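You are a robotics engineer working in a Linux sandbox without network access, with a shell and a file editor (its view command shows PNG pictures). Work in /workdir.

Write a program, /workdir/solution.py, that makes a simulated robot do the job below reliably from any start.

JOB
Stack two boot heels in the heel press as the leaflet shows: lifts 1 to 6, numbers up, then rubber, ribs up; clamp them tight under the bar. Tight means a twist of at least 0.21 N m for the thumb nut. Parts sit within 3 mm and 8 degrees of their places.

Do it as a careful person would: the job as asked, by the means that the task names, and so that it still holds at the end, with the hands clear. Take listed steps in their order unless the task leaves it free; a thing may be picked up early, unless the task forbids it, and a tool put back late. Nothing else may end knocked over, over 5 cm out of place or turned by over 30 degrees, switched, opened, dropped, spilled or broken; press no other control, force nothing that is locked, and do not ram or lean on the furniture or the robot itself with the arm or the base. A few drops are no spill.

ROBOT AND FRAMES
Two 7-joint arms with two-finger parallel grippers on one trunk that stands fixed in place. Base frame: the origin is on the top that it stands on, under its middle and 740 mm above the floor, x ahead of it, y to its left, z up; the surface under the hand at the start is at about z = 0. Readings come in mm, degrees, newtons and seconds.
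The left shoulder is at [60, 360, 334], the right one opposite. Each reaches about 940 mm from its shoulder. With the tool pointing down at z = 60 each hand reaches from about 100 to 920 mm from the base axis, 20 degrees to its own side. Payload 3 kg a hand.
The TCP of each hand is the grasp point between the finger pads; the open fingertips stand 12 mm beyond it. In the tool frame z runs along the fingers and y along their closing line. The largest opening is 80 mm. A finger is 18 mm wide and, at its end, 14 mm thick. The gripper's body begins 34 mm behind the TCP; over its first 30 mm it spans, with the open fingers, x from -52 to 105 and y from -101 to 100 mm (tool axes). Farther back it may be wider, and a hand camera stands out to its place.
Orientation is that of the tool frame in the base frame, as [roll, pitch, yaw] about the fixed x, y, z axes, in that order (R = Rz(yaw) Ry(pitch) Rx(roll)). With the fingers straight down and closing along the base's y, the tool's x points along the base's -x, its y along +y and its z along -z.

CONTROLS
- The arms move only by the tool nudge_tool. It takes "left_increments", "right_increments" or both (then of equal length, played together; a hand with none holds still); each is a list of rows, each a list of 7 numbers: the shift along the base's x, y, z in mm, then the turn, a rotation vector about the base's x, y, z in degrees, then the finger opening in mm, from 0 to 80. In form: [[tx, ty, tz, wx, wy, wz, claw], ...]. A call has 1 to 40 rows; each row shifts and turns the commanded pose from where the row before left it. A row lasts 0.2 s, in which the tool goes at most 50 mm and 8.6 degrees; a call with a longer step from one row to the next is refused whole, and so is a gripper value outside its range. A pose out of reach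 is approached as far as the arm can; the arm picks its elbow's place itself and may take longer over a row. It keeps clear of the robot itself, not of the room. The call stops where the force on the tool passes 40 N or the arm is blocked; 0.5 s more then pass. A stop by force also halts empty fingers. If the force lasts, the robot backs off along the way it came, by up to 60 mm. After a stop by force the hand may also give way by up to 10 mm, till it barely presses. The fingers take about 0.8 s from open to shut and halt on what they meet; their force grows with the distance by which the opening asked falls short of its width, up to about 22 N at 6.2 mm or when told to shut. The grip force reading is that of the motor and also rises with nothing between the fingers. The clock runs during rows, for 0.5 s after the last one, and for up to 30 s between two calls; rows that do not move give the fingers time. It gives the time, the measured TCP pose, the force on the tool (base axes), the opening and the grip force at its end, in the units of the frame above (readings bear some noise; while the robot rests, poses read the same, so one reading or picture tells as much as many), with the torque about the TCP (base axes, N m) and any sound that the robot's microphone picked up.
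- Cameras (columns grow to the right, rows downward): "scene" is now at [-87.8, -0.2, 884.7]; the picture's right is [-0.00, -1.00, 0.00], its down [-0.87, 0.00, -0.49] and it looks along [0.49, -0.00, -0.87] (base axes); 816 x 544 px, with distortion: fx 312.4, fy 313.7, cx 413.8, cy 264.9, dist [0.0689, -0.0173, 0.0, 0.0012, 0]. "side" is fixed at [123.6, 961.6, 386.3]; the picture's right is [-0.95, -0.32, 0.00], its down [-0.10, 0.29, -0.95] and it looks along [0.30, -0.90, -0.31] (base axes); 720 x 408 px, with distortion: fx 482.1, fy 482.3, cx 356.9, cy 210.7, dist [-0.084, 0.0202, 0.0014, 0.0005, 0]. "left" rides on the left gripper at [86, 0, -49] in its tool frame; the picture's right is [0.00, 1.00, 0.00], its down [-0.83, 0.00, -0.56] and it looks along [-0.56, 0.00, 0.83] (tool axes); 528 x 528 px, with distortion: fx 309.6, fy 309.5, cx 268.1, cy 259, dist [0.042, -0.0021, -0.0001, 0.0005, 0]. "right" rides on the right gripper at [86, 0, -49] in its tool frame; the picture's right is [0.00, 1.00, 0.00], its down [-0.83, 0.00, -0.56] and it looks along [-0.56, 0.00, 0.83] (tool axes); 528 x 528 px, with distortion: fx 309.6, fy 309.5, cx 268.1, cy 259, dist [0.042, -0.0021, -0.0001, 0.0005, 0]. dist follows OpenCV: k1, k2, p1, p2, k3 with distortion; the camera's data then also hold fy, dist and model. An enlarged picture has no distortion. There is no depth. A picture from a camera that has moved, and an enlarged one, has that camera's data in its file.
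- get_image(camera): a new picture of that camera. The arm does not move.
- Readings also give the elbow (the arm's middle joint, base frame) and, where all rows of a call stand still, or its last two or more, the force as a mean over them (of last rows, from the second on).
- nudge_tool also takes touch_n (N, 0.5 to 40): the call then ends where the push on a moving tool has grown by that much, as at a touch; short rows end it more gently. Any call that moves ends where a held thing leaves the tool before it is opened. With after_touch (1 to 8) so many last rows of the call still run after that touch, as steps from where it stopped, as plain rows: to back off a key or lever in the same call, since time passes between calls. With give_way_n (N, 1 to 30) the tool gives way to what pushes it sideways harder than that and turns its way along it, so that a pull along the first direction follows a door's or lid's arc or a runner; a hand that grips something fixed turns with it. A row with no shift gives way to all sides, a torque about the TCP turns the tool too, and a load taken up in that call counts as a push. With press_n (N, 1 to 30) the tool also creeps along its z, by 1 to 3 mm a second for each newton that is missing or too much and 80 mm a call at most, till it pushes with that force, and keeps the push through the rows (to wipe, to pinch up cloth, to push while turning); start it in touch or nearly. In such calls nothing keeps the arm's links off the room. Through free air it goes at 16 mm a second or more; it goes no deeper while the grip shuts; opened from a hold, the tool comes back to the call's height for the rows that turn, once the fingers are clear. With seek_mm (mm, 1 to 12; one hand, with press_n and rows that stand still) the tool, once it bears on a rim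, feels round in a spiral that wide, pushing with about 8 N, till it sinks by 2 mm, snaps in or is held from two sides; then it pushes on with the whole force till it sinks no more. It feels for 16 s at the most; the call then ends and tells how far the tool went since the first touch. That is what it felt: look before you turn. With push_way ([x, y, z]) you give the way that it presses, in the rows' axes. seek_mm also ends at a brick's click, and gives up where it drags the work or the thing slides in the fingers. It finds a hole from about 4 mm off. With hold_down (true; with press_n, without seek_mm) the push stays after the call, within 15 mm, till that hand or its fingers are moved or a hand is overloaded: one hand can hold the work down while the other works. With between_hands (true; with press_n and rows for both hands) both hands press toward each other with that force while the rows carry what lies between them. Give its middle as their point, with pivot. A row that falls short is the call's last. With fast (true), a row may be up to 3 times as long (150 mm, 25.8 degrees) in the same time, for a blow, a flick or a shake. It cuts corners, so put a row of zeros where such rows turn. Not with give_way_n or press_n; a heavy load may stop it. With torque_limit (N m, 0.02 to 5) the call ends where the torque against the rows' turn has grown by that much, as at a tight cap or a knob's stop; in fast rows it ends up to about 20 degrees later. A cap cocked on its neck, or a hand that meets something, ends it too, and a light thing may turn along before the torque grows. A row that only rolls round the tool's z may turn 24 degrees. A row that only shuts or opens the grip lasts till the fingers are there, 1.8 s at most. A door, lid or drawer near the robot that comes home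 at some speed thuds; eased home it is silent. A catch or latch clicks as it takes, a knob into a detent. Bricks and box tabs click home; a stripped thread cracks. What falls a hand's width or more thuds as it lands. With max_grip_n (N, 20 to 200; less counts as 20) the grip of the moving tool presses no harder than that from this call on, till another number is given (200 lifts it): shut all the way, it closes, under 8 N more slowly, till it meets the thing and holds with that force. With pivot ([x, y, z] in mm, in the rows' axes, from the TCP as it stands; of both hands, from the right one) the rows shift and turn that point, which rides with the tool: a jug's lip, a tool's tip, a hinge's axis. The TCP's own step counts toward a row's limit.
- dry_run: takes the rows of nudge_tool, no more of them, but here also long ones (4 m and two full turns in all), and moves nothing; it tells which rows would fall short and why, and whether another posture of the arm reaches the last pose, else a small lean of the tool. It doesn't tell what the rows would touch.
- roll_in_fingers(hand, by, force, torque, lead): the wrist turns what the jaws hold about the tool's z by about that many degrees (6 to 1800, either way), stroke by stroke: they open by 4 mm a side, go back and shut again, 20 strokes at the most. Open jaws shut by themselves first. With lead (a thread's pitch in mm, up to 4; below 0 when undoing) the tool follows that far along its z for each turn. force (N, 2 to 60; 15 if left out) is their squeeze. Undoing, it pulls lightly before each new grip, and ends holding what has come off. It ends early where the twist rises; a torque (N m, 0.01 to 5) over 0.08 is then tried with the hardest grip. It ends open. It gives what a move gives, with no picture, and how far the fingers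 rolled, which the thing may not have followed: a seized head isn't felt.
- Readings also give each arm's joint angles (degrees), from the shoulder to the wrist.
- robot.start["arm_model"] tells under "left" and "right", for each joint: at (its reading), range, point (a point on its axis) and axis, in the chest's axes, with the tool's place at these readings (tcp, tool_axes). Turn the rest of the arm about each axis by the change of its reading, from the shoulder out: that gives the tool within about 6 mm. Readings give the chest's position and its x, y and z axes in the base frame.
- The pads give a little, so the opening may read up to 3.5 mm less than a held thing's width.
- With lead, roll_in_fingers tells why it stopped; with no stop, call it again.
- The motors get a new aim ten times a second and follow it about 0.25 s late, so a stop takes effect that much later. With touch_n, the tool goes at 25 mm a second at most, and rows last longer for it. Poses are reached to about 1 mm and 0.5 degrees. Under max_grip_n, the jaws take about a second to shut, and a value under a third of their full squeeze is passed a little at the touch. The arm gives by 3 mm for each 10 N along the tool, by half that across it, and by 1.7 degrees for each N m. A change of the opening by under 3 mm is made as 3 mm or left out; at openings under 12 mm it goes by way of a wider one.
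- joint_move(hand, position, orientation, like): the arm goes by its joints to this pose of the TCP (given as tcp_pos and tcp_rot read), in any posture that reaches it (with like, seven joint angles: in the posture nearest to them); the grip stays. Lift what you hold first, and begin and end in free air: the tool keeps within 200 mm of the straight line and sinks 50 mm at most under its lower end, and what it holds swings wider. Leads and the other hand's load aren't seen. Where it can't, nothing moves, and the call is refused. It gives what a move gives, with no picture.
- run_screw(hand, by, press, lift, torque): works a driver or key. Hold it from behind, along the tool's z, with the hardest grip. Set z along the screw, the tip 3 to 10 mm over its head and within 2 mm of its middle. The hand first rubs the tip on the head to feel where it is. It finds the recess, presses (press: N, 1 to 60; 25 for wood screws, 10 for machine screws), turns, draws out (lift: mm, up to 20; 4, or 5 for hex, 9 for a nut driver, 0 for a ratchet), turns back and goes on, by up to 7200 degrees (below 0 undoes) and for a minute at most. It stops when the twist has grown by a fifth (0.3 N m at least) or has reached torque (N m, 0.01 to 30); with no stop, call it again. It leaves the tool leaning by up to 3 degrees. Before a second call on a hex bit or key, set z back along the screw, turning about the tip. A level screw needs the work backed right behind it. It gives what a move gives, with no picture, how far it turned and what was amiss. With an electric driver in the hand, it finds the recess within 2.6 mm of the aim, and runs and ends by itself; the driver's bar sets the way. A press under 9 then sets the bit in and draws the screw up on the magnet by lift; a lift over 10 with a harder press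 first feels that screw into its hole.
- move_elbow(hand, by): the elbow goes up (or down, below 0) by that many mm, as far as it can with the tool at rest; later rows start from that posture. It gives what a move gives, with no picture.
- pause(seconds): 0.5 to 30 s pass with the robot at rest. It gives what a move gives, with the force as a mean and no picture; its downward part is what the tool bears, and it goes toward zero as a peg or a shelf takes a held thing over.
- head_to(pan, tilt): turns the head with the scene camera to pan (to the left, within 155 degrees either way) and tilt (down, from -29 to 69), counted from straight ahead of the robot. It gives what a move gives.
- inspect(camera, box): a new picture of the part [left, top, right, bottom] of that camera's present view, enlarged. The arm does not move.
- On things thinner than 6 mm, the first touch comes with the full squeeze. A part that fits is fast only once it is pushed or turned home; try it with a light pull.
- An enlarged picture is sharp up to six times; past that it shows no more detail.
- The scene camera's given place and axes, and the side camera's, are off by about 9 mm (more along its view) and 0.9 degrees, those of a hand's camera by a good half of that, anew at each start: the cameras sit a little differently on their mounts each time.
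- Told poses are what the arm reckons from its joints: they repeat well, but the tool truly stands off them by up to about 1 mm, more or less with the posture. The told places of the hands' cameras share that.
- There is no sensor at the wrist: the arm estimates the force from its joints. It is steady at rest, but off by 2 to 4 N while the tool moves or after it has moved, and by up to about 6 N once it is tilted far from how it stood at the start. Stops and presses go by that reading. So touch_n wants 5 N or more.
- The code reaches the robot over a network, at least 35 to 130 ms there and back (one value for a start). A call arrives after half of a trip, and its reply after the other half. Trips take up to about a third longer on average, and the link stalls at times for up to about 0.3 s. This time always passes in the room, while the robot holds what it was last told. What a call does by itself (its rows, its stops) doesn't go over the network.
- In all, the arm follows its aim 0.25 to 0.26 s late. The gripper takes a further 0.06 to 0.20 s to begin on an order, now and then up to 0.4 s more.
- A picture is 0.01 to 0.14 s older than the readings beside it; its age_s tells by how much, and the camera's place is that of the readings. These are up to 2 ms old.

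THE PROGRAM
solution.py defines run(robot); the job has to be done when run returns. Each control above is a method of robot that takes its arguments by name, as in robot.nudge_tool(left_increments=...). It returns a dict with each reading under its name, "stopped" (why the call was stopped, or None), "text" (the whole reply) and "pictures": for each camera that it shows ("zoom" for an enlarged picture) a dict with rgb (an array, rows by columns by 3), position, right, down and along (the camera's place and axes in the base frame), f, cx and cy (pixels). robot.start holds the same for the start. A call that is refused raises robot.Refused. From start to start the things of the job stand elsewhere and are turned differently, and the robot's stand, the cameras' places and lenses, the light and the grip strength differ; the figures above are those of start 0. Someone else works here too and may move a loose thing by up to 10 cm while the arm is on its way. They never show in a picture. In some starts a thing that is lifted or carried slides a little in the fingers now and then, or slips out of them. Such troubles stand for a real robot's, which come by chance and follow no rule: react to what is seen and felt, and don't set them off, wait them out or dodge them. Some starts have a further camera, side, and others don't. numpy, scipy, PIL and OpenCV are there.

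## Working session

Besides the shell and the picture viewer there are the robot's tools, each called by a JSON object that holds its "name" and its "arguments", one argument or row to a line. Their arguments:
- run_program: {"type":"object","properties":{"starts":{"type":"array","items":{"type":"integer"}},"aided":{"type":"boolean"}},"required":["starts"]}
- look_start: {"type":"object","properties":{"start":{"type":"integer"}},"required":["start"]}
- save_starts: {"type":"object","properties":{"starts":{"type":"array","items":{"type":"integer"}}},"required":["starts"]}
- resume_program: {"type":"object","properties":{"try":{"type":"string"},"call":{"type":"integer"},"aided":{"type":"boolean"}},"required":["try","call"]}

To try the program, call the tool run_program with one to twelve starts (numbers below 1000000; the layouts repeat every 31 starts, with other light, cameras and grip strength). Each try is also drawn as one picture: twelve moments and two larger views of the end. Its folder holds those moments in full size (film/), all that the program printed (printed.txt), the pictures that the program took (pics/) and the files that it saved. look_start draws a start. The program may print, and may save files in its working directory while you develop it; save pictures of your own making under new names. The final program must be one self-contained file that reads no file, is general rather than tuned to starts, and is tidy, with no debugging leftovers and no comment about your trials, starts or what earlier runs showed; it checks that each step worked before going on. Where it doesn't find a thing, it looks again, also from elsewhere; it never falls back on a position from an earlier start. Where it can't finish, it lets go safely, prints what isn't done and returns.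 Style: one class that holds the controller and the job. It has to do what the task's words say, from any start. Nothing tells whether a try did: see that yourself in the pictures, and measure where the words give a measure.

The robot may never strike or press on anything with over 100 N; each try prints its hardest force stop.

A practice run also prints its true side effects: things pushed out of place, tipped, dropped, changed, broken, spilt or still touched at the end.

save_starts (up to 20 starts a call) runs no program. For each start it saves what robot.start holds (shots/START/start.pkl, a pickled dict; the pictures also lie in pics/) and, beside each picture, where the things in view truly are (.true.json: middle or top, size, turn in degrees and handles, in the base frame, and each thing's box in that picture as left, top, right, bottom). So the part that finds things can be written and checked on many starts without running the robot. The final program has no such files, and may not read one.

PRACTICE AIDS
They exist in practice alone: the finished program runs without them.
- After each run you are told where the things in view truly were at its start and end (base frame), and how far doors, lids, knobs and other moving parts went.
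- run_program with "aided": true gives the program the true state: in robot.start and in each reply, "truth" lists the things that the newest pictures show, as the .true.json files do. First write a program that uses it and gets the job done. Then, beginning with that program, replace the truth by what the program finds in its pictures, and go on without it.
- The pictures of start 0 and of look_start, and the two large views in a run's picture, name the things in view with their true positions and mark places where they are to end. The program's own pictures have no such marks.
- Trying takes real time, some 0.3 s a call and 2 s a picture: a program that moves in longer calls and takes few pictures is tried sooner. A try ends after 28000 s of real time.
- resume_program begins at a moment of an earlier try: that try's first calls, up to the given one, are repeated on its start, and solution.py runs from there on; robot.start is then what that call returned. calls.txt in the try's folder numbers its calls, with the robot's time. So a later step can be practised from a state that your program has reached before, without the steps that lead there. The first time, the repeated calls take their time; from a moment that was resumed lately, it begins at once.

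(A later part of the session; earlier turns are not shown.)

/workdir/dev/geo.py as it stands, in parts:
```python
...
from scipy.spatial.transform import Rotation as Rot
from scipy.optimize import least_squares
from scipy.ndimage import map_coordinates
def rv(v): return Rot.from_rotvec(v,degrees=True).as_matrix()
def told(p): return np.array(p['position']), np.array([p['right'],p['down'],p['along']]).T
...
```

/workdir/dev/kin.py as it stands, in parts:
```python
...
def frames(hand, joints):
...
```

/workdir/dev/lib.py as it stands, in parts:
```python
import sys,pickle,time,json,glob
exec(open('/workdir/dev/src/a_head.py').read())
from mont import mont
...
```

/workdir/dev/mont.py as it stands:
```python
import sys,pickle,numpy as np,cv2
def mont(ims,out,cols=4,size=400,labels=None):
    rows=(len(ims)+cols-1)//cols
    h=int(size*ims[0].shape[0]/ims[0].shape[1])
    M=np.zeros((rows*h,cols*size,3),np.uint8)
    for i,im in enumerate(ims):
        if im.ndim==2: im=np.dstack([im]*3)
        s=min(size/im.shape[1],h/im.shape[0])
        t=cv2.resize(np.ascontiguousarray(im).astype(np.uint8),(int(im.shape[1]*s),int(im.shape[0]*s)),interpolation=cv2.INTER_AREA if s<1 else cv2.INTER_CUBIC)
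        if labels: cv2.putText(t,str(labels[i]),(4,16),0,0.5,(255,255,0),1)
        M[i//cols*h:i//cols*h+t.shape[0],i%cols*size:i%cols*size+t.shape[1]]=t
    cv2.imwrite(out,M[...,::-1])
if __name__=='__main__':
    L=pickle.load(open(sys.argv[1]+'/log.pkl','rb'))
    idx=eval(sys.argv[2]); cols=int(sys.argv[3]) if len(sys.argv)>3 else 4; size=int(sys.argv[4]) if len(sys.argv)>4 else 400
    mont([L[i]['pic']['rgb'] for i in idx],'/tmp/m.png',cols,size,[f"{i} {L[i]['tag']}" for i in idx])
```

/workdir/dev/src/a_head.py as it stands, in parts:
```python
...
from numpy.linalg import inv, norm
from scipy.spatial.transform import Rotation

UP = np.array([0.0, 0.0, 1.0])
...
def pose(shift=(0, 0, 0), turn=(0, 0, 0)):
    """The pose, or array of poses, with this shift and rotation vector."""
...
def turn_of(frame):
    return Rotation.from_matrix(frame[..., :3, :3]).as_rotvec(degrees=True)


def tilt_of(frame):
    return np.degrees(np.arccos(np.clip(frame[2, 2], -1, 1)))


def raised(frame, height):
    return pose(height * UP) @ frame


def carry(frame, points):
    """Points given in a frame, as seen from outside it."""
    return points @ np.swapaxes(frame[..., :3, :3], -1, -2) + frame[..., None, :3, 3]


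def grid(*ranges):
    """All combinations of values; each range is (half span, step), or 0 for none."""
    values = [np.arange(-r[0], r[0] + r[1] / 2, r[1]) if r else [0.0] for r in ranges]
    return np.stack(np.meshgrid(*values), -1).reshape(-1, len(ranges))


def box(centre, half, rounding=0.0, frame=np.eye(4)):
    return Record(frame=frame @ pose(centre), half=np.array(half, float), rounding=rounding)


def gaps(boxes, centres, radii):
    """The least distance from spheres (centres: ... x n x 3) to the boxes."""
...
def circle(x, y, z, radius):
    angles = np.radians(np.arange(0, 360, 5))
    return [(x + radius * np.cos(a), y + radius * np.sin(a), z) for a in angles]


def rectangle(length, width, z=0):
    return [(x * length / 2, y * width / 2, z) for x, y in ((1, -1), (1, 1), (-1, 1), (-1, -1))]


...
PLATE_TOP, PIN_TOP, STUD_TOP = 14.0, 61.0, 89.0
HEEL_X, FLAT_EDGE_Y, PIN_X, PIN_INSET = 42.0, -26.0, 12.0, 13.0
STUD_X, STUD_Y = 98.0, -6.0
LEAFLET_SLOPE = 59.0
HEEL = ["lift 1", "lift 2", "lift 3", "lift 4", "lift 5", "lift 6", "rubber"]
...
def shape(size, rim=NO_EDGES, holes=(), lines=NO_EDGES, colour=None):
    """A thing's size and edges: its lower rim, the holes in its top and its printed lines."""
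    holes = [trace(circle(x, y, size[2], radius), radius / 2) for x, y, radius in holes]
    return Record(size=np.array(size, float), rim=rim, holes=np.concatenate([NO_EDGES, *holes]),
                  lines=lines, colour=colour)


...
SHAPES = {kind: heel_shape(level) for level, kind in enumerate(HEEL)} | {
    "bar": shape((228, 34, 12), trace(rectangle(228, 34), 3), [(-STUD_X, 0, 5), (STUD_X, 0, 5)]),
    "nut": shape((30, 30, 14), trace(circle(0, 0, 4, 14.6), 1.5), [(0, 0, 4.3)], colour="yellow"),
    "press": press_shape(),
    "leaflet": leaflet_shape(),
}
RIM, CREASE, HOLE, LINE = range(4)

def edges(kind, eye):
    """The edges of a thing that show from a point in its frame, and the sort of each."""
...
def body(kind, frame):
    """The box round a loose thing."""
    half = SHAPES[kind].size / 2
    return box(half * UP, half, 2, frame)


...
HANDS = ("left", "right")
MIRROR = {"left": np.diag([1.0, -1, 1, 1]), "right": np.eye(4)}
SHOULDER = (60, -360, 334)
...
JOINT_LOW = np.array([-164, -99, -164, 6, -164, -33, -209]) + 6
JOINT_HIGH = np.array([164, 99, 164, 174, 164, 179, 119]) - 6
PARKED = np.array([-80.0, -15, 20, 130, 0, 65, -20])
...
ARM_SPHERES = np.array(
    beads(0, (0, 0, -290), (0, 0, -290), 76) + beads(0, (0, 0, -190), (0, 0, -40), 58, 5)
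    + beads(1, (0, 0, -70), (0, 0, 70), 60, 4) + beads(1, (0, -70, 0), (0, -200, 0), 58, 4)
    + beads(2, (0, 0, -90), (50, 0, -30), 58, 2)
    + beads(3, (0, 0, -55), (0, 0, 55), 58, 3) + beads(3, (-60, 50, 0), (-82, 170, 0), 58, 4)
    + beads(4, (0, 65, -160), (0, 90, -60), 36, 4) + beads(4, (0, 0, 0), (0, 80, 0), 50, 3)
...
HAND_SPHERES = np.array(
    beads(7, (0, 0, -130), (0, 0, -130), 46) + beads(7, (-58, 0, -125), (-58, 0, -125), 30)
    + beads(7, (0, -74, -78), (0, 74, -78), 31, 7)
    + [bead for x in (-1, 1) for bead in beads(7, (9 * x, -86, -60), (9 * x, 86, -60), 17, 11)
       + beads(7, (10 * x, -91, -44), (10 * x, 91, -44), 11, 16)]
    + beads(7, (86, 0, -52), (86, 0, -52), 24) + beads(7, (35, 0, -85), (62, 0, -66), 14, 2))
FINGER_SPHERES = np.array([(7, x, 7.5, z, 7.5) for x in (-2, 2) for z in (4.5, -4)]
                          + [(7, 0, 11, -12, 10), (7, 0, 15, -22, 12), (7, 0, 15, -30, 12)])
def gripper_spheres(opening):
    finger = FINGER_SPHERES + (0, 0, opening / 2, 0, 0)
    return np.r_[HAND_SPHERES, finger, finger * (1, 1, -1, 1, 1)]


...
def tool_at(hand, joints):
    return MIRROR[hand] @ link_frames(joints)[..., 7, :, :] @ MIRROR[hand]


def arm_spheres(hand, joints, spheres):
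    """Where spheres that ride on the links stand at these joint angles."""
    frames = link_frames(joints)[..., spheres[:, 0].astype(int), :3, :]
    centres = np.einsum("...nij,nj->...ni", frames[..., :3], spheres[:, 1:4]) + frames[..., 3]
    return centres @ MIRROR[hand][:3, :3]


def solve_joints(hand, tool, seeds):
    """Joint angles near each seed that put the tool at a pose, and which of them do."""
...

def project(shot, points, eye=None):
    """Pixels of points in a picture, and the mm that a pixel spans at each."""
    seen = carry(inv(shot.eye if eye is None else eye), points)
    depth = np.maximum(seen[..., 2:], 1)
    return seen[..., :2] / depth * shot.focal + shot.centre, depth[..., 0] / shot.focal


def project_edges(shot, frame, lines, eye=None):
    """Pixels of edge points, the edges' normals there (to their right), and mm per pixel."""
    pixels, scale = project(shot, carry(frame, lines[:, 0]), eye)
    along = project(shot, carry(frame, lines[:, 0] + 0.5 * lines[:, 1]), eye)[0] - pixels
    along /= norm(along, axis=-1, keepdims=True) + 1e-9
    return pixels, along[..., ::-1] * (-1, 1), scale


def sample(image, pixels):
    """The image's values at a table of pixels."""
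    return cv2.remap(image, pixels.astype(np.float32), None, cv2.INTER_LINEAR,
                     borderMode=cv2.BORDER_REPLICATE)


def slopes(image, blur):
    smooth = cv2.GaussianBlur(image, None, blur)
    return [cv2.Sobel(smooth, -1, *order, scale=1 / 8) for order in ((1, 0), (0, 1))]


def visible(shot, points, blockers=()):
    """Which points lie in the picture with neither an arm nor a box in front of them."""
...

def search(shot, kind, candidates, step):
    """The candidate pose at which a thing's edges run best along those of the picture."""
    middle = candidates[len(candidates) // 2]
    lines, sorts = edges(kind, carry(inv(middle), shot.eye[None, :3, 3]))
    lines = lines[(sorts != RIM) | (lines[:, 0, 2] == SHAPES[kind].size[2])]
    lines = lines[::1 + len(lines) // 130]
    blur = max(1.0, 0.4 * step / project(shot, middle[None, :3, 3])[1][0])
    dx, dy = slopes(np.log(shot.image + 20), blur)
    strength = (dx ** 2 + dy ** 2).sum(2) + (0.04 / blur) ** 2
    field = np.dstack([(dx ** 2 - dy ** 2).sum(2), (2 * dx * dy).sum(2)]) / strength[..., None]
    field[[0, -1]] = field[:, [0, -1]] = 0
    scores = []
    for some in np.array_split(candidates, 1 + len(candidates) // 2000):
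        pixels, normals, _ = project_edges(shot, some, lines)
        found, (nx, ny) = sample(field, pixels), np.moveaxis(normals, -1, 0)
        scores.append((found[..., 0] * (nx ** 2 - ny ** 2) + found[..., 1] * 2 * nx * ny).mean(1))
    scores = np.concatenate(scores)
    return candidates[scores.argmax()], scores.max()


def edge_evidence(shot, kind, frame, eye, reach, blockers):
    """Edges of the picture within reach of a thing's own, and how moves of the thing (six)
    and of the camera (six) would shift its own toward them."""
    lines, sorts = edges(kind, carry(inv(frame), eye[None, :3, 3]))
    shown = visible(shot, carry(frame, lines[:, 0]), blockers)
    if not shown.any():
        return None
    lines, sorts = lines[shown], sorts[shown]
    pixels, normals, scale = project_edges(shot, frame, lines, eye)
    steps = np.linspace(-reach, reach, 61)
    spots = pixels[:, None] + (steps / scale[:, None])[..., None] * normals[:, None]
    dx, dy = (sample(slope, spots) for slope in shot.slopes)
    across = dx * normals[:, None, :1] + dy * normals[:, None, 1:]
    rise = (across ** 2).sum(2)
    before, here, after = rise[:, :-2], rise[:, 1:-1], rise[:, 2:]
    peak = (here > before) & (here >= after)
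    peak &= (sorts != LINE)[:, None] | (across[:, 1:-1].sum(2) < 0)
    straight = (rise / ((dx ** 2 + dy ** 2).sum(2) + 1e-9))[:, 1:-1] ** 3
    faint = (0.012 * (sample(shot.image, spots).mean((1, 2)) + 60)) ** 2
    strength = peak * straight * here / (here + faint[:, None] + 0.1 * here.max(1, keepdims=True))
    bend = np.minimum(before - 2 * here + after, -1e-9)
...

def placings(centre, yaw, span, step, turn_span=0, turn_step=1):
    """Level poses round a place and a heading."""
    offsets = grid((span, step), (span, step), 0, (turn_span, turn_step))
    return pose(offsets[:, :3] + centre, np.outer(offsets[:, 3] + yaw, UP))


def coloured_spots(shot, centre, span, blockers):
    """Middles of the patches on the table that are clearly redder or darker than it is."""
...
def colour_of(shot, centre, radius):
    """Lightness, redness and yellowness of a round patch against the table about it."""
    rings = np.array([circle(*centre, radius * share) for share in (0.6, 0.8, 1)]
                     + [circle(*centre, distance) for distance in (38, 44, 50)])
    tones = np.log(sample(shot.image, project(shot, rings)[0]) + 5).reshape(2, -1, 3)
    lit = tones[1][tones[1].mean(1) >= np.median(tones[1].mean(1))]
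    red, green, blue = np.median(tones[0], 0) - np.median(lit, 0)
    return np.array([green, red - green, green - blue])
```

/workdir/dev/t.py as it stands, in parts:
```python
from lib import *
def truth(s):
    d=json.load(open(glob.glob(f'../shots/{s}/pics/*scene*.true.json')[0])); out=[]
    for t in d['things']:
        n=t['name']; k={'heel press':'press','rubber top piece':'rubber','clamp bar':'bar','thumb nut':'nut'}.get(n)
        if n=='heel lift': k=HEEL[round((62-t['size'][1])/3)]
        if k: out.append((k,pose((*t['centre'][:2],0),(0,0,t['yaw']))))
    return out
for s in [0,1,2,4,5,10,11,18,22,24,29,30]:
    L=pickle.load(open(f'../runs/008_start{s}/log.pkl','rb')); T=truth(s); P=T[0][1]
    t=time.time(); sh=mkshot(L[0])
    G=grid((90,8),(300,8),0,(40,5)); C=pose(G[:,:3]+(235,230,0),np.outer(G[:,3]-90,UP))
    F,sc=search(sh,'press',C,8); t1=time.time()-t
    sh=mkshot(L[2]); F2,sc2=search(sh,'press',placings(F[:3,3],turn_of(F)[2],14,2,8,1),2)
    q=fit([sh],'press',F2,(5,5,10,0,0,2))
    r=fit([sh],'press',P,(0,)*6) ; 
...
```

```bash
cd /workdir/dev/src; python3 - <<'E'
s=open('a_head.py').read()
i=s.index('def search(shot'); 
s=s[:i]+'''def search(shot, kind, candidates, step):
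    """The candidate pose at which a thing's edges run best along those of the picture."""
    middle = candidates[len(candidates) // 2]
    lines, sorts = edges(kind, carry(inv(middle), shot.eye[None, :3, 3]))
    lines = lines[(sorts != RIM) | (lines[:, 0, 2] == SHAPES[kind].size[2])]
    lines = lines[::1 + len(lines) // 130]
    blur = max(1.0, 0.4 * step / project(shot, middle[None, :3, 3])[1][0])
    dx, dy = slopes(np.log(shot.image + 20), blur)
    strength = (dx ** 2 + dy ** 2).sum(2) + (0.04 / blur) ** 2
    field = np.dstack([(dx ** 2 - dy ** 2).sum(2), (2 * dx * dy).sum(2)]) / strength[..., None]
    field[[0, -1]] = field[:, [0, -1]] = 0
    scores = []
    for some in np.array_split(candidates, 1 + len(candidates) // 2000):
        pixels, normals, _ = project_edges(shot, some, lines)
        found, (nx, ny) = sample(field, pixels), np.moveaxis(normals, -1, 0)
        scores.append((found[..., 0] * (nx ** 2 - ny ** 2) + found[..., 1] * 2 * nx * ny).mean(1))
    return candidates[np.concatenate(scores).argmax()]


def edges_near(shot, frame, lines, sorts, reach):
    """For each of a thing's edge points: the picture's edges across it (offsets in mm and
    strengths), how fast a shift or turn of the thing moves it that way, and a pixel's size."""
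    pixels, normals, scale = project_edges(shot, frame, lines)
    steps = np.linspace(-reach, reach, 61)
    spots = pixels[:, None] + (steps / scale[:, None])[..., None] * normals[:, None]
    dx, dy = (sample(slope, spots) for slope in shot.slopes)
    across = dx * normals[:, None, :1] + dy * normals[:, None, 1:]
    rise = (across ** 2).sum(2)
    before, here, after = rise[:, :-2], rise[:, 1:-1], rise[:, 2:]
    peak = (here > before) & (here >= after)
    peak &= (sorts != LINE)[:, None] | (across[:, 1:-1].sum(2) < 0)
    parallel = (rise / ((dx ** 2 + dy ** 2).sum(2) + 1e-9))[:, 1:-1] ** 3
    faint = (0.012 * (sample(shot.image, spots).mean((1, 2)) + 60)) ** 2
    strength = peak * parallel * here / (here + faint[:, None] + 0.1 * here.max(1, keepdims=True))
    bend = np.minimum(before - 2 * here + after, -1e-9)
    offsets = steps[1:-1] + peak * (before - after) / (2 * bend) * (steps[1] - steps[0])
    nudged = frame @ pose(0.05 * np.eye(6)[:, :3], 0.05 * np.eye(6)[:, 3:])
    moved = project(shot, carry(nudged, lines[:, 0]))[0] - pixels
    return offsets, strength, ((moved * normals).sum(2) * scale / 0.05).T, scale[:, None]


def fit(shot, kind, guess, spread, blockers=(), reach=3.0):
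    """Fits a thing's edges to a picture, from a guess that may be off by spread along and about
    its axes. Gives its pose, the share of its outline in sight, and how much of that and of
    its holes the picture bears out."""
    firmness, change = (np.array(spread) + 1e-6) ** -2, np.zeros(6)
    for width in (reach, reach / 2, 0.8, 0.5):
        frame = guess @ pose(change[:3], change[3:])
        lines, sorts = edges(kind, carry(inv(frame), shot.eye[None, :3, 3]))
        shown = visible(shot, carry(frame, lines[:, 0]), blockers)
        outline = (sorts == RIM) | (sorts == LINE)
        if not shown[outline].any():
            return Record(kind=kind, frame=guess, seen=0.0, match=0.0, holes=0.0)
        offsets, strength, rates, scale = edges_near(shot, frame, lines[shown], sorts[shown],
                                                     2 * width + 1)
        step = np.zeros(6)
        for tolerance in np.maximum(np.geomspace(width, width / 2, 6)[:, None, None], 0.7 * scale):
            belief = strength * np.exp(-0.5 * ((offsets - rates @ step[:, None]) / tolerance) ** 2)
            total = belief.sum(1) + 1e-9
            weighted = rates.T * total / (total + 0.15) / (0.5 + tolerance[:, 0]) ** 2
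            step = np.linalg.solve(weighted @ rates + np.diag(firmness),
                                   weighted @ ((belief * offsets).sum(1) / total) - firmness * change)
        change += step
    matched = ((abs(offsets - rates @ step[:, None]) < 0.35 + 0.7 * scale) & (strength > 0.25)).any(1)
    holes = matched[sorts[shown] == HOLE]
    return Record(kind=kind, frame=guess @ pose(change[:3], change[3:]), seen=shown[outline].mean(),
                  match=matched[outline[shown]].mean(), holes=holes.sum() / max(1, len(holes)))


'''+s[s.index('def placings'):]
s=s.replace('''def placings(centre, yaw, span, step, turn_span=0, turn_step=1):
    """Level poses round a place and a heading."""
    offsets = grid((span, step), (span, step), 0, (turn_span, turn_step))
    return pose(offsets[:, :3] + centre, np.outer(offsets[:, 3] + yaw, UP))
''','''def around(frame, x=0, y=0, z=0, roll=0, pitch=0, yaw=0):
    """Poses round a frame; each range along or about its axes is (half span, step)."""
    offsets = grid(x, y, z, roll, pitch, yaw)
    return frame @ pose(offsets[:, :3], offsets[:, 3:])
''')
s=s.replace('''def project_edges(shot, frame, lines, eye=None):''','def project_edges(shot, frame, lines):').replace('lines[:, 0]), eye)','lines[:, 0]))').replace('lines[:, 1]), eye)','lines[:, 1]))')
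s=s.replace('''def project(shot, points, eye=None):''','def project(shot, points):').replace('inv(shot.eye if eye is None else eye)','inv(shot.eye)')
s=s.replace('from scipy.spatial','from scipy.optimize import least_squares\nfrom scipy.sparse.csgraph import dijkstra\nfrom scipy.spatial')
s=s.replace('''RIM, CREASE''','''TONES = {"brown": (-1.0, 0.35, 0.27), "tan": (-0.3, 0.25, 0.41), "black": (-1.43, 0.0, 0.0),
         "yellow": (-0.45, 0.27, 1.12)}
RIM, CREASE''',1)
s=s.replace('''    """Lightness, redness and yellowness of a round patch against the table about it."""''','''    """The name of a round patch's tone: its lightness, redness and yellowness against the table."""''')
s=s.replace('''    return np.array([green, red - green, green - blue])
''','''    misses = {name: norm(np.subtract((green, red - green, green - blue), tone) * (0.4, 2, 1))
              for name, tone in TONES.items()}
    return min(misses, key=misses.get) if min(misses.values()) < 0.45 else "other"
''')
open('a_head.py','w').write(s)
E
cat > b_job.py <<'E'


# ---------------------------------------------------------------------------- the job

CRUISE = 135.0                      # height of the TCP between places
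LYING = (3, 3, 0, 0, 0, 4)          # how far off a guess may be, for a thing flat on the table
POINT_DOWN = pose(turn=(0, 180, 0))
NEEDED = dict.fromkeys(HEEL, 2) | {"bar": 1, "nut": 2}
SYMMETRY = dict.fromkeys(HEEL, (0,)) | {"bar": (0, 180), "nut": range(0, 360, 30)}


def stance(yaw, lean, place=(0, 0, 0)):
    """A tool pose, pointing down, turned by yaw and leaning so that its camera rises."""
    return pose(place, yaw * UP) @ pose(turn=(0, lean, 0)) @ POINT_DOWN


def grips(kind):
    """Ways to hold a thing with the fingertips just off the table, the handiest first."""
    if kind == "nut":
        ways = [(0, 0, 0)]
    elif kind == "bar":
        ways = [(0, lean, abs(lean - 20) / 10) for lean in (20, 15, 25, 30)]
    else:
        ways = [(yaw, lean, cost + abs(lean - 20) / 8) for lean in (20, 10, 30, 0, -10)
                for yaw, cost in ((90, 0), (0, 2), (180, 2), (-90, 3))]
    for yaw, lean, cost in sorted(ways, key=lambda way: way[2]):
        height = 13.3 + 12 * (np.cos(np.radians(lean)) - 1) + 9 * abs(np.sin(np.radians(lean)))
        place = (-8 if kind == "bar" else 0, 0, height)
        yield Record(tool=stance(yaw, lean, place), cost=cost,
                     width=SHAPES[kind].size[0 if yaw % 180 else 1])


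def seats():
    """Each part's place in the press, in the leaflet's order, and the height of what it goes onto."""
    height, sides = PLATE_TOP, (-1, 1)
    for kind in HEEL:
        size = SHAPES[kind].size
        for side in sides:
            place = (side * HEEL_X, FLAT_EDGE_Y + size[1] / 2, height)
            yield Record(kind=kind, side=side, frame=pose(place), entry=PIN_TOP)
        height, sides = height + size[2], sides[::-1]
    yield Record(kind="bar", side=0, frame=pose((0, STUD_Y, height)), entry=STUD_TOP)
    for side in sides:
        place = (side * STUD_X, STUD_Y, height + SHAPES["bar"].size[2])
        yield Record(kind="nut", side=side, frame=pose(place), entry=STUD_TOP)


class HeelPressJob:
    """Drives both arms and does the job. A step that fails raises RuntimeError."""

    def __init__(self, robot):
        self.robot = robot
        self.now = dict(robot.start)
        self.lenses = {}
        for camera in (*HANDS, "scene"):
            picture = robot.start["pictures"][camera]
            lens = self.lenses[camera] = self.lens_of(picture)
            lens.size, lens.mount = np.array(picture["rgb"].shape[1::-1]), np.eye(4)
            lens.eye = inv(self.carrier(camera)) @ lens.eye
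        self.opening = dict.fromkeys(HANDS, 80.0)
        self.press = self.leaflet = self.held = None
        self.loose, self.placed, self.shunned = [], [], []
        self.random = np.random.default_rng(0)

    # ------------------------------------------------------------------------ readings

    def call(self, control, **arguments):
        """Uses a control, keeps its readings, and checks that a held thing is still there."""
        try:
            reply = getattr(self.robot, control)(**arguments)
        except self.robot.Refused as refusal:
            raise RuntimeError(f"{control} was refused: {refusal}") from None
        self.now.update(reply)
        if self.held and self.width(self.held.hand) < self.held.width - 12:
            lost, self.held = self.held, None
            raise RuntimeError(f"the {lost.kind} slipped out of the fingers")
        return reply

    def tool(self, hand):
        turn = Rotation.from_euler("xyz", self.now[f"{hand}_tcp_rot"], degrees=True)
        return pose(self.now[f"{hand}_tcp_pos"], turn.as_rotvec(degrees=True))

    def joints(self, hand):
        return np.array(self.now[f"{hand}_joint angles"], float)

    def width(self, hand):
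        return self.now[f"{hand}_gripper_width"]

    def spheres_now(self, hand):
        """The whole arm as spheres (x, y, z, radius)."""
        spheres = np.r_[ARM_SPHERES, gripper_spheres(self.width(hand))]
        return np.c_[arm_spheres(hand, self.joints(hand), spheres), spheres[:, 4]]

    # ------------------------------------------------------------------------ the room

    def things(self, apart_from=None):
        """Boxes round the loose parts and those in the press."""
        return ([body(thing.kind, thing.frame) for thing in self.loose if thing is not apart_from]
                + [body(seat.kind, self.press @ seat.frame) for seat in self.placed])

    def fixtures(self):
        """Boxes round the press, the leaflet and all that stands behind the work."""
        boxes = [box((900, 0, 135), (450, 1200, 135))]
        if self.leaflet is not None:
            page, foot = self.leaflet @ pose(turn=(LEAFLET_SLOPE, 0, 0)), self.leaflet[:3, 3]
            boxes = [box((0, 148, -15), (214, 152, 19), 0, page),
                     box((0, 90, 20), (214, 70, 25), 0, self.leaflet),
                     box((foot[0] + 260, 0, 500), (100, 1500, 500)),
                     box((foot[0] + 170, self.press[1, 3] - 950, 135), (200, 500, 135))]
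        if self.press is not None:
            posts = [(side * STUD_X, STUD_Y, STUD_TOP, 4) for side in (-1, 1)]
            posts += [(side * HEEL_X + pin * PIN_X, FLAT_EDGE_Y + PIN_INSET, PIN_TOP, 2)
                      for side, pin in product((-1, 1), repeat=2)]
            boxes += [box((x, y, top / 2), (radius, radius, top / 2 + 1), radius, self.press)
                      for x, y, top, radius in posts] + [body("press", self.press)]
        return boxes

    def arm_gap(self, hand, joints):
        """How clear the arm is of itself, the mast, the other arm and the room, in these postures."""
        spheres = np.r_[ARM_SPHERES, HAND_SPHERES[WRIST_SPHERES]]
        centres, links, radii = arm_spheres(hand, joints, spheres), spheres[:, 0], spheres[:, 4]
        near, far = np.nonzero((links[:, None] <= 1) & (links >= 4) | (links[:, None] <= 3) & (links == 7))
        own = norm(centres[:, near] - centres[:, far], axis=2) - radii[near] - radii[far]
        mast = np.hypot(centres[..., 0] + 10, centres[..., 1]) - radii - 45
        other = tool_at(HANDS[hand == "left"], PARKED)[:3, 3], HANDS[hand == "left"]
        other = arm_spheres(other[1], PARKED, spheres)
        apart = norm(centres[:, :, None] - other, axis=3) - radii[:, None] - radii
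        upper = (links >= 2) & (links < 7)
        room = gaps(self.fixtures() + [box((0, 0, 0), (2000, 2000, 20))], centres[:, upper], radii[upper])
        return np.min([own.min(1), mast.min(1), apart.min((1, 2)) - 20, room - 10], 0)

    def hand_gap(self, tools, opening, boxes):
        """How clear the gripper, and what it holds, is of the boxes at these tool poses."""
        spheres = gripper_spheres(opening)[:, 1:]
        if self.held:
            half = SHAPES[self.held.kind].size / 2
            filling = grid(*[(span - 8, (span - 8) / np.ceil(span / 20)) for span in half[:2]], 0)
            centres = carry(self.held.hold, filling + half * UP)
            spheres = np.r_[spheres, np.c_[centres, np.full(len(centres), 11)]]
        return gaps(boxes, carry(tools, spheres[:, :3]), spheres[:, 3])

    # ------------------------------------------------------------------------ planning

    def posture(self, hand, tools):
        """The easiest posture at the last of these tool poses from which the arm reaches them all."""
        first = MIRROR[hand] @ tools[0] @ MIRROR[hand]
        x, y, _ = first[:3, 3] - SHOULDER
        bearing, yaw = np.degrees(np.arctan2((y, -first[0, 1]), (x, first[1, 1])))
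        joints = np.array([(bearing - swivel, pitch, swivel, 125, 0, 55 - pitch,
                            (bearing - yaw + 225) % 360 - 225)
                           for swivel in (0, 30, -30, 60, -60, 90, -90) for pitch in (20, -40)])
        strain = np.zeros(len(joints))
        for tool in tools:
            joints, good = solve_joints(hand, tool, joints)
            gap = self.arm_gap(hand, joints)
            slack = np.minimum(joints - JOINT_LOW, JOINT_HIGH - joints)
            strain = np.maximum(strain, (joints[:, 2] / 45) ** 2 + (joints[:, 4] / 70) ** 2
                                + np.maximum(0, 35 - gap) / 6 + np.maximum(0, 14 - slack).sum(1) / 5
                                + np.maximum(0, 45 - joints[:, 3]) / 8)
            good &= gap > 6
            joints, strain = joints[good], strain[good]
            if not good.any():
                return None
        return Record(joints=joints[strain.argmin()], cost=strain.min())

    def descent(self, hand, frames, grip, opening, boxes, highest=0.0):
        """The best way down onto a thing at any of its like poses, ending at most so much above it."""
        boxes = [solid for solid in boxes
                 if carry(solid.frame, solid.half[None] * UP)[0, 2] > frames[0][2, 3] + 3]
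        ways = []
        for frame in frames:
            low = frame @ grip.tool
            heights = np.arange(0, CRUISE - low[2, 3], 3.0)
            clear = self.hand_gap(pose(np.outer(heights, UP)) @ low, opening, boxes)
            stop = heights[clear < 2.5].max(initial=-3) + 3
            if stop > highest or any(hand == h and np.allclose(low, tool, atol=0.2)
                                     for h, tool in self.shunned):
                continue
            way = self.posture(hand, [raised(low, stop), raised(low, heights[-1])])
            if way:
                way.frame, way.stop = frame, stop
                way.cost += max(0, 6 - clear[heights >= stop].min()) / 3
                ways.append(way)
        return min(ways, key=lambda way: way.cost, default=None)

    def plan(self, thing, goal, entry=0.0):
        """The best hand, grip and postures to take a thing to a goal, or None."""
        turns = pose(turn=np.outer(SYMMETRY[thing.kind], UP))
        boxes, best = self.fixtures() + self.things(apart_from=thing), None
        highest = max(0.0, entry - 15 - goal[2, 3])
        for grip, hand in product(grips(thing.kind), HANDS):
            if best and grip.cost >= best.cost:
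                break
            pick = self.descent(hand, thing.frame @ turns, grip, grip.width + 12, boxes)
            put = pick and self.descent(hand, goal @ turns, grip, grip.width + 5, boxes, highest)
            if put and (not best or grip.cost + pick.cost + put.cost < best.cost):
                best = Record(hand=hand, grip=grip, pick=pick, put=put,
                              cost=grip.cost + pick.cost + put.cost)
        return best

    def clearance(self, hand, joints):
        boxes = self.fixtures() + self.things() + [box((0, 0, 0), (2000, 2000, 40))]
        return np.minimum(self.arm_gap(hand, joints),
                          self.hand_gap(tool_at(hand, joints), self.opening[hand], boxes))

    def leg_is_clear(self, hand, start, end, margin):
        joints = np.linspace(start, end, 3 + int(abs(end - start).max() / 4))
        tips = tool_at(hand, joints)[:, :3, 3]
        return (norm(tips - np.linspace(tips[0], tips[-1], len(tips)), axis=1).max() < 150
                and tips[:, 2].min() > tips[[0, -1], 2].min() - 30
                and self.clearance(hand, joints).min() > margin)

    def route(self, hand, goal, direct):
        """Postures that lead to the goal by clear legs: the shortest way through scattered ones."""
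        ends = np.array([self.joints(hand), goal])
        margin = min(20, self.clearance(hand, ends).min() - 3)
        if direct and self.leg_is_clear(hand, *ends, margin):
            return [goal]
        line = np.linspace(*ends, 400)
        upright = np.c_[line[:, 0] + 0.8 * line[:, 2], np.tile((-5, 0, 125, 0, 60), (400, 1)), line[:, 6]]
        between = line + self.random.random((400, 1)) * (upright - line)
        between = np.clip(between + self.random.normal(0, 10, (400, 7)), JOINT_LOW, JOINT_HIGH)
        between = between[self.clearance(hand, between) > margin + 10]
        nodes = np.r_[ends, self.random.permutation(between)[:60]]
        lengths, checked = norm(nodes[:, None] - nodes, axis=2) + 25, set()
        lengths[0, 1] = lengths[1, 0] = 0
        for _ in range(400):
            toward_goal = dijkstra(lengths, indices=1, return_predecessors=True)[1]
            if toward_goal[0] < 0:
                break
            path = [0]
            while path[-1] != 1:
                path.append(toward_goal[path[-1]])
            for leg in zip(path, path[1:]):
                if leg not in checked and not self.leg_is_clear(hand, *nodes[list(leg)], margin):
                    lengths[leg] = lengths[leg[::-1]] = 0
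                    break
                checked.add(leg)
            else:
                return nodes[path[1:]]
        raise RuntimeError(f"no clear way for the {hand} arm")

    # ------------------------------------------------------------------------ moving

    def nudge(self, hand, rows, **options):
        rows = [[*map(float, row), float(self.opening[hand])] for row in rows]
        return self.call("nudge_tool", **{f"{hand}_increments": rows}, **options)

    def move(self, hand, goal, step=25.0, feel=False):
        """Moves the tool in a straight line; feeling, it stops at a touch. Tells whether it arrived."""
        start = self.tool(hand)
        change = np.r_[goal[:3, 3] - start[:3, 3], turn_of(goal @ inv(start))]
        count = int(np.clip(np.ceil(max(norm(change[:3]) / step, norm(change[3:]) / 5)), 1, 38))
        rows = [change / count] * count + [np.zeros(6)] * 2
        stopped = self.nudge(hand, rows, **({"touch_n": 6} if feel else {}))["stopped"]
        arrived = not stopped and norm(self.tool(hand)[:3, 3] - goal[:3, 3]) < 4
        if not (arrived or feel):
            raise RuntimeError(f"the {hand} hand did not get there ({stopped or 'out of reach'})")
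        return arrived

    def set_fingers(self, hand, opening):
        self.opening[hand] = min(opening, 80)
        self.nudge(hand, np.zeros((3, 6)))

    def rise(self, hand, height=CRUISE):
        tool = self.tool(hand)
        if tool[2, 3] < height - 8:
            self.move(hand, raised(tool, height - tool[2, 3]), step=15)

    def travel(self, hand, goal):
        """Takes an arm to a posture by its joints, with the other arm out of the way."""
        if goal is not PARKED:
            self.park(HANDS[hand == "left"])
        self.rise(hand)
        for attempt in range(4):
            try:
                for joints in self.route(hand, goal, direct=attempt == 0):
                    tool = tool_at(hand, joints)
                    angles = Rotation.from_matrix(tool[:3, :3]).as_euler("xyz", degrees=True)
                    if self.call("joint_move", hand=hand, position=tool[:3, 3].tolist(),
                                 orientation=angles.tolist(), like=joints.tolist())["stopped"]:
                        raise RuntimeError(f"the {hand} arm was stopped: {self.now['stopped']}")
                return
            except RuntimeError as trouble:
                if attempt == 3 or "refused" not in str(trouble):
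                    raise

    def park(self, hand):
        if norm(self.tool(hand)[:3, 3] - tool_at(hand, PARKED)[:3, 3]) > 30:
            self.travel(hand, PARKED)

    # ------------------------------------------------------------------------ looking

    @staticmethod
    def lens_of(picture):
        axes = Rotation.from_matrix(np.c_[picture["right"], picture["down"], picture["along"]])
        return Record(eye=pose(picture["position"], axes.as_rotvec(degrees=True)), focal=picture["f"],
                      centre=np.array([picture["cx"], picture["cy"]]))

    def carrier(self, camera):
        return self.tool(camera) if camera in HANDS else np.eye(4)

    def look(self, camera, centre=None, radius=None):
        """A new picture: the whole view, or the part of it round a point."""
        lens = self.lenses[camera]
        middle, half = lens.size / 2, lens.size / 2
        if centre is not None:
            pixel, scale = project(lens, carry(inv(self.carrier(camera)), centre[None]))
            half = half * min(1, radius / scale[0] / half.min())
            middle = np.clip(pixel[0], half, lens.size - half)
        corners = np.r_[middle - half, middle + half].round().astype(int).tolist()
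        picture = self.call("inspect", camera=camera, box=corners)["pictures"]["zoom"]
        shot = self.lens_of(picture)
        shot.eye = shot.eye @ lens.mount
        shot.image = picture["rgb"].astype(np.float32)
        shot.slopes = slopes(shot.image, 1.0)
        shot.spheres = np.concatenate([self.spheres_now(hand) for hand in HANDS if hand != camera])
        if camera in HANDS:
            fingers = gripper_spheres(self.width(camera))[len(HAND_SPHERES):]
            shot.spheres = np.r_[shot.spheres, np.c_[carry(self.tool(camera), fingers[:, 1:4]), fingers[:, 4]]]
        return shot

    def viewpoint(self, hand, target, distance, yaw, lean):
        """A posture in which the hand's camera looks at a point, or None."""
        tool = stance(yaw, lean)
        tool[:3, 3] = target - carry(tool @ self.lenses[hand].eye, distance * UP[None])[0]
        if self.hand_gap(tool, 80, self.fixtures()) > 25:
            return self.posture(hand, [tool])

    def look_over(self, target, distance=280):
        """A picture of a place from whichever hand sees it best, or None."""
        views = [(view.cost + abs(lean - 30) / 10, hand, view.joints)
                 for hand, yaw, lean in product(HANDS, range(-90, 91, 45), (30, 10))
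                 if (view := self.viewpoint(hand, target, distance, yaw, lean))]
        if views:
            _, hand, joints = min(views, key=lambda view: view[0])
            self.travel(hand, joints)
            self.set_fingers(hand, 80)
            return self.look(hand, target, 0.6 * distance)

    def blockers(self, hand=None):
        """Boxes round all that may hide the press."""
        held = [body(self.held.kind, self.tool(self.held.hand) @ self.held.hold)] if self.held else []
        return self.things() + held

    def sight_press(self, shot, guess, span, spread=(3, 3, 6, 1, 1, 2)):
        """The press as a picture shows it, searched for within span of the guess, or None."""
        if span > 20:
            guess = search(shot, "press", around(guess, (span, 7), (span, 7), yaw=(36, 4)), 7)
        if span:
            guess = search(shot, "press", around(guess, (16, 2), (16, 2), yaw=(5, 1)), 2)
        blockers = [body(seat.kind, guess @ seat.frame) for seat in self.placed]
        if self.held:
            blockers.append(body(self.held.kind, self.tool(self.held.hand) @ self.held.hold))
        found = fit(shot, "press", guess, spread, blockers)
        return found.frame if found.match > 0.7 and found.seen > 0.14 else None

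    def find_press(self):
        """Finds the press with the head's camera, else with the hands' cameras."""
        shot = self.look("scene")
        for y in (200, 400, 0):
            guess = search(shot, "press", around(pose((240, y, 0), -90 * UP), (160, 8), (120, 8), yaw=(40, 5)), 8)
            self.press = self.sight_press(self.look("scene", guess[:3, 3], 170), guess, 20)
            if self.press is not None:
                return
        for y in (400, 200, 0, -200):
            shot = self.look_over(np.array([240.0, y, 0]), 400)
            self.press = shot and self.sight_press(shot, pose((240, y, 0), -90 * UP), 140)
            if self.press is not None:
                return
        raise RuntimeError("the press is nowhere to be seen")

    def find_leaflet(self):
        guess = pose((540, self.press[1, 3], 4), -90 * UP)
        shot = self.look("scene", guess[:3, 3] + (60, 0, 100), 290)
        self.leaflet = search(shot, "leaflet", around(guess, (180, 6), (114, 6), yaw=(12, 2)), 6)

    def correct_mount(self, camera, sightings, spread):
        """Finds how a camera sits on its mount, and where the press stands, from views of the press."""
        lens, corners = self.lenses[camera], np.array(rectangle(232, 96, PLATE_TOP))

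        def unpack(x):
            return pose(x[:3], x[3:6]), self.press @ pose((*x[6:8], 0), x[8] * UP)

        def misfit(x):
            mount, press = unpack(x)
            errors = []
            for shot, seen in sightings:
                pixels, scale = project(shot, carry(seen, corners))
                moved = shot.eye @ inv(mount) @ inv(shot.eye) @ press
                errors.append((project(shot, carry(moved, corners))[0] - pixels) * scale[:, None] / 0.4)
            return np.r_[np.ravel(errors), x / spread]

        mount, self.press = unpack(least_squares(misfit, np.zeros(9)).x)
        lens.mount = lens.mount @ mount

    def calibrate(self):
        """Ties each camera to the arms by looking at the press from several sides."""
        self.press = pose(self.press[:3, 3] * (1, 1, 0), turn_of(self.press) * UP)
        doubt = 20
        for hand in HANDS:
            target = self.press[:3, 3] + PLATE_TOP * UP
            views = [view for yaw, lean in zip(range(-120, 121, 20), (10, 25) * 7)
                     if (view := self.viewpoint(hand, target, 240, yaw, lean)) and view.cost < 5]
            sightings = []
            for index in sorted({0, len(views) // 2, len(views) - 1} if views else ()):
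                self.travel(hand, views[index].joints)
                self.set_fingers(hand, 80)
                shot = self.look(hand, target, 140)
                seen = self.sight_press(shot, self.press, 42)
                if seen is not None:
                    sightings.append((shot, seen))
            if sightings:
                self.correct_mount(hand, sightings, (5, 5, 5, 0.5, 0.5, 0.5, doubt, doubt, doubt / 5))
                doubt = 1
            self.park(hand)
        shot = self.look("scene", self.press[:3, 3], 170)
        seen = self.sight_press(shot, self.press, 42, (3, 3, 12, 0, 0, 2))
        if seen is not None:
            self.correct_mount("scene", [(shot, seen)], (9, 9, 12, 0.9, 0.9, 0.9, 0.1, 0.1, 0.02))

    def identify(self, shot, spot):
        """The part that lies at a coloured spot, told by its colour, size and holes, or None."""
        colour, fits = colour_of(shot, spot + 9 * UP, 12), []
        for kind in NEEDED:
            if SHAPES[kind].colour == colour:
                turns = 0 if kind == "nut" else (176, 8)
                guess = search(shot, kind, around(pose(spot), (10, 2), (10, 2), yaw=turns), 2)
                fits.append(fit(shot, kind, guess, LYING))
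        best = max(fits, key=lambda found: found.match + found.holes / 2, default=None)
        return best if best and self.convincing(best, seen=0.7) else None

    @staticmethod
    def convincing(found, seen=0.3):
        least = {"bar": 0.4, "nut": 0.6}.get(found.kind, 0.75)
        return found.seen > seen and found.match > least and found.holes > 0.55

    def note(self, found):
        self.loose = [thing for thing in self.loose
                      if norm(thing.frame[:2, 3] - found.frame[:2, 3]) > 20] + [found]

    def scan(self, shot, centre, span):
        """Brings the list of loose parts up to date with a picture."""
        blockers = self.fixtures()[:2] + [body(seat.kind, self.press @ seat.frame) for seat in self.placed]
        ring = np.array(circle(0, 0, 8, 40))
        self.loose = [thing for thing in self.loose if thing.kind == "bar"
                      or abs(thing.frame[:3, 3] - centre).max() > span - 40
                      or not visible(shot, carry(thing.frame, ring), blockers).all()]
        for spot in coloured_spots(shot, centre, span, blockers):
            if found := self.identify(shot, spot):
                self.note(found)

    def scan_for_bar(self, shot, centre):
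        guess = search(shot, "bar", around(pose(centre, -90 * UP), (112, 4), (112, 4), yaw=(44, 2)), 4)
        found = fit(shot, "bar", guess, LYING)
        if self.convincing(found, seen=0.6):
            self.loose = [thing for thing in self.loose if thing.kind != "bar"] + [found]

    def missing(self):
        known = [thing.kind for thing in self.loose + self.placed]
        return [kind for kind, count in NEEDED.items() if known.count(kind) < count]

    def survey(self):
        """Looks the table over with the head's camera, then with the hands' while parts are missing."""
        for hand in HANDS:
            self.park(hand)
        middle = self.press[:3, 3] * (1, 1, 0)
        behind = middle + (110, 0, 0)
        if "bar" in self.missing():
            self.scan_for_bar(self.look("scene", behind, 200), behind)
        for x, y in product((190, 420), (-280, 0, 280)):
            centre = np.array([x, middle[1] + y, 0])
            shot = self.look("scene", centre, 200)
            self.scan(shot, centre, 210)
        whole = self.look("scene")
        places = [np.array([x, middle[1] + y, 0.0]) for x, y in product((170, 310, 450), range(-320, 321, 160))]
        patch = grid((80, 20), (80, 20), 0)
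        for centre in sorted(places, key=lambda place: visible(whole, place + patch).mean()):
            if not self.missing():
                break
            if shot := self.look_over(centre):
                self.scan(shot, centre, 190)
                if "bar" in self.missing():
                    self.scan_for_bar(shot, centre)

    # ------------------------------------------------------------------------ handling

    def pick(self, thing, plan):
        """Takes a thing off the table, after a close look at where it lies now."""
        hand, grip = plan.hand, plan.grip
        self.travel(hand, plan.pick.joints)
        self.opening[hand] = min(grip.width + 12, 80)
        self.move(hand, raised(plan.pick.frame @ grip.tool, 45))
        shot = self.look(hand, thing.frame[:3, 3], 50 + SHAPES[thing.kind].size[0] / 2)
        turns = 0 if thing.kind == "nut" else (6, 1.5)
        guess = search(shot, thing.kind, around(plan.pick.frame, (10, 2), (10, 2), yaw=turns), 2)
        found = fit(shot, thing.kind, guess, np.multiply(LYING, (1, 1, 1, 1, 1, bool(turns))))
        self.loose.remove(thing)
        if not self.convincing(found):
            raise RuntimeError(f"the {thing.kind} is no longer where it lay")
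        self.loose.append(found)
        if norm(found.frame[:2, 3] - thing.frame[:2, 3]) > 8:
            raise RuntimeError(f"the {thing.kind} has shifted")
        low = found.frame @ grip.tool
        self.move(hand, raised(low, 22))
        if not self.move(hand, low, step=4, feel=True) and self.tool(hand)[2, 3] > low[2, 3] + 2.5:
            raise RuntimeError(f"a finger met something beside the {thing.kind}")
        self.set_fingers(hand, 0)
        self.loose.remove(found)
        if not -4.5 < self.width(hand) - grip.width < 1.5:
            self.set_fingers(hand, grip.width + 12)
            raise RuntimeError(f"the fingers did not close on the {thing.kind}")
        hold = inv(self.tool(hand)) @ found.frame
        self.held = Record(kind=thing.kind, hand=hand, width=grip.width, hold=hold)
        self.rise(hand)

    def sight_held(self, shot):
        """Measures how the held thing sits in the fingers."""
        kind, tool = self.held.kind, self.tool(self.held.hand)
        spread = {"nut": (2, 2, 1, 2, 2, 0), "bar": (3, 1, 1.5, 1.5, 3, 1.5)}.get(kind, (2, 2, 1.5, 4, 4, 3))
        found = fit(shot, kind, tool @ self.held.hold, spread)
        if not self.convincing(found):
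            slips = around(tool, (14, 2), 0, (4, 2), 0, (40, 4), (12, 4)) @ self.held.hold
            found = fit(shot, kind, search(shot, kind, slips, 2), spread)
        if not self.convincing(found):
            raise RuntimeError(f"the {kind} does not sit as it should in the fingers")
        self.held.hold = inv(tool) @ found.frame

    def sight_both(self, hand):
        """Measures the held thing and the press in one picture, stepping aside if it hides the press."""
        here = self.tool(hand)
        for aside in (0, -40, 40):
            if aside:
                self.move(hand, pose(aside * self.press[:3, 1]) @ raised(here, max(0, CRUISE - here[2, 3])))
            shot = self.look(hand)
            self.sight_held(shot)
            for span in (0, 120):
                seen = self.sight_press(shot, self.press, span, (2, 2, 1, 0, 0, 1))
                if seen is not None:
                    self.press = seen
                    return
        raise RuntimeError("the press is out of sight")

    def thread(self, seat, plan):
        """Lowers the held part onto its pins or studs, as far as the hand can follow it."""
        hand = plan.hand
        target = inv(self.press) @ plan.put.frame
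        self.travel(hand, plan.put.joints)
        self.nudge(hand, np.zeros((1, 6)))
        self.sight_both(hand)

        def tool_for(height):
            return raised(self.press @ target, height - target[2, 3]) @ inv(self.held.hold)

        for attempt in range(3):
            self.move(hand, tool_for(seat.entry + 14))
            shot = self.look(hand)
            self.sight_held(shot)
            if (seen := self.sight_press(shot, self.press, 0, (1, 1, 0.5, 0, 0, 0.3))) is not None:
                self.press = seen
            for height in (8, 3):
                self.move(hand, tool_for(seat.entry + height), step=5)
            bottom = target[2, 3] + plan.put.stop
            self.move(hand, tool_for(bottom), step=1.5, feel=True)
            self.sight_held(self.look(hand))
            off = inv(self.press @ target) @ self.tool(hand) @ self.held.hold
            if off[2, 3] < plan.put.stop + 1.5 and norm(off[:2, 3]) < 2 and tilt_of(off) < 4:
                return
        raise RuntimeError(f"the {seat.kind} does not go on")

    def let_go(self, hand):
        width, self.held = self.held.width, None
        self.set_fingers(hand, width + 5)
        self.rise(hand)

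    def check_seated(self, hand, seat):
        """Checks by eye that a part lies in its place."""
        shot = self.look(hand, self.press[:3, 3] + seat.frame[2, 3] * UP, 140)
        self.placed.append(seat)
        if (seen := self.sight_press(shot, self.press, 0, (2, 2, 1, 0, 0, 1))) is not None:
            self.press = seen
        found = fit(shot, seat.kind, self.press @ seat.frame, (1, 1, 2, 2, 2, 2), reach=2)
        off = inv(self.press @ seat.frame) @ found.frame
        print("seated", seat.kind, off[:3, 3].round(1), turn_of(off).round(1), round(found.match, 2))

    def fit_part(self, seat):
        """Fetches the part for a seat and puts it there."""
        if not any(thing.kind == seat.kind for thing in self.loose):
            self.survey()
        things = [thing for thing in self.loose if thing.kind == seat.kind]
        if not things:
            raise RuntimeError(f"no {seat.kind} is to be seen")
        thing = max(things, key=lambda thing: seat.side * (inv(self.press) @ thing.frame)[0, 3])
        plan = self.plan(thing, self.press @ seat.frame, seat.entry)
        if not plan:
            raise RuntimeError(f"neither hand can bring the {seat.kind} to the press")
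        self.pick(thing, plan)
        self.thread(seat, plan)
        self.let_go(plan.hand)
        self.check_seated(plan.hand, seat)

    def prepare(self):
        for hand in HANDS:
            self.move(hand, raised(self.tool(hand), max(0, 390 - self.tool(hand)[2, 3])))
        for hand in HANDS:
            self.park(hand)
        self.find_press()
        self.find_leaflet()
        self.calibrate()
        self.find_leaflet()
        self.survey()

    def run(self):
        self.prepare()
        for seat in seats():
            if seat.kind == "nut":
                break
            self.fit_part(seat)


def run(robot):
    HeelPressJob(robot).run()
E
python3 - <<'E'
s=open('a_head.py').read()
s=s.replace('''FINGER_SPHERES = ''','''WRIST_SPHERES = HAND_SPHERES[:, 4] > 20
FINGER_SPHERES = ''',1)
open('a_head.py','w').write(s)
s=open('b_job.py').read()
s=s.replace('''        other = tool_at(HANDS[hand == "left"], PARKED)[:3, 3], HANDS[hand == "left"]
        other = arm_spheres(other[1], PARKED, spheres)
''','''        other = arm_spheres(HANDS[hand == "left"], PARKED, spheres)
''')
s=s.replace('''    def blockers(self, hand=None):
        """Boxes round all that may hide the press."""
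        held = [body(self.held.kind, self.tool(self.held.hand) @ self.held.hold)] if self.held else []
        return self.things() + held

''','')
open('b_job.py','w').write(s)
E
cd ..; python3 - <<'E'
s=open('lib.py').read()
s=s.replace("exec(open('/workdir/dev/src/a_head.py').read())","exec(compile(open('/workdir/dev/src/a_head.py').read()+open('/workdir/dev/src/b_job.py').read(),'/workdir/dev/main.py','exec'))")
s+='''
def truth(s):
    out=[]
    for f in sorted(glob.glob(f'/workdir/shots/{s}/pics/*.true.json')):
      for t in json.load(open(f))['things']:
        n=t['name']; k={'heel press':'press','rubber top piece':'rubber','clamp bar':'bar','thumb nut':'nut'}.get(n)
        if n=='heel lift': k=HEEL[round((62-t['size'][1])/3)]
        T=pose((*t['centre'][:2],0),(0,0,t['yaw']))
        if k and not any(k==a and norm(T-b)<5 for a,b in out): out.append((k,T))
    return out
class Fake:
    class Refused(Exception): pass
    def __init__(s,n): s.start=pickle.load(open(f'/workdir/shots/{n}/start.pkl','rb'))
'''
open('lib.py','w').write(s)
E
cat > plan_test.py <<'E'
from lib import *
for n in eval(sys.argv[1]):
    job=HeelPressJob(Fake(n)); T=truth(n); job.press=[f for k,f in T if k=='press'][0]
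    job.loose=[Record(kind=k,frame=f) for k,f in T if k!='press']
    for y in(190,250)[len([1 for k,f in T if k=='nut']):]: job.loose.append(Record(kind='nut',frame=pose((job.press[0,3]+y,job.press[1,3]+10,0))))
    job.leaflet=pose((max(job.press[0,3]+295,max([t.frame[0,3] for t in job.loose if abs(t.frame[1,3]-job.press[1,3])<220])+45),job.press[1,3],4),-90*UP)
    t=time.time(); o=[]
    for seat in seats():
        th=[x for x in job.loose if x.kind==seat.kind]
        if not th: o.append('--'); continue
        th=max(th,key=lambda x:seat.side*(inv(job.press)@x.frame)[0,3])
        p=job.plan(th,job.press@seat.frame,seat.entry)
        if p:
            g=p.grip.tool; yaw=round(np.degrees(np.arctan2(-g[0,1],g[1,1]))); lean=round(np.degrees(np.arcsin(g[2,0])))
            o.append(f"{p.hand[0]}{'' if (yaw,lean)==(90,20) or seat.kind in('bar','nut') else (yaw,lean)}{p.cost:.0f}"+(f"/{p.put.stop:.0f}" if seat.kind=='lift 1' else ''))
        else: o.append(f'NONE{seat.kind}{th.frame[:2,3]}')
        job.loose=[x for x in job.loose if x is not th]; job.placed.append(seat)
    print(n,job.press[:2,3],' '.join(o),round(time.time()-t))
E
python3 plan_test.py "[0,11,24,30]"
```

```text
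0 [232.  97.] NONElift 1[211. 397.] r1/18 l(90, 30)2 r1 l(90, 30)3 l(90, 30)2 r1 r(0, 10)8 l(90, 30)4 r2 r1 NONElift 6[465. 262.] r1 l1 r2 l2 r0 5
11 [198.  68.] NONElift 1[ 70. 209.] r1/18 l(0, 30)9 r(180, 10)5 l(90, 30)3 l(90, 30)7 l2 NONElift 4[155. 246.] r(90, 30)4 r1 r1 r1 r(90, 10)2 l1 NONEbar[308.  67.] r3 r1 6
24 [219. 299.] NONElift 1[131. 489.] r2/18 r2 NONElift 2[337. 488.] NONElift 3[496. 557.] r2 r2 NONElift 4[234. 493.] NONElift 5[363. 609.] NONElift 5[477. 225.] NONElift 6[476. 103.] NONElift 6[466. 461.] NONErubber[463. 372.] r1 NONEbar[375. 315.] r0 NONEnut[409. 309.] 6
30 [238. 411.] NONElift 1[151. 692.] NONElift 1[431. 137.] NONElift 2[252. 220.] NONElift 2[330. 598.] NONElift 3[424. 701.] NONElift 3[124. 215.] NONElift 4[330. 208.] NONElift 4[159. 588.] NONElift 5[333. 719.] NONElift 5[416. 321.] NONElift 6[416. 227.] NONElift 6[441. 603.] NONErubber[474. 517.] NONErubber[312.  79.] NONEbar[342. 398.] NONEnut[428. 421.] NONEnut[488. 421.] 11
```

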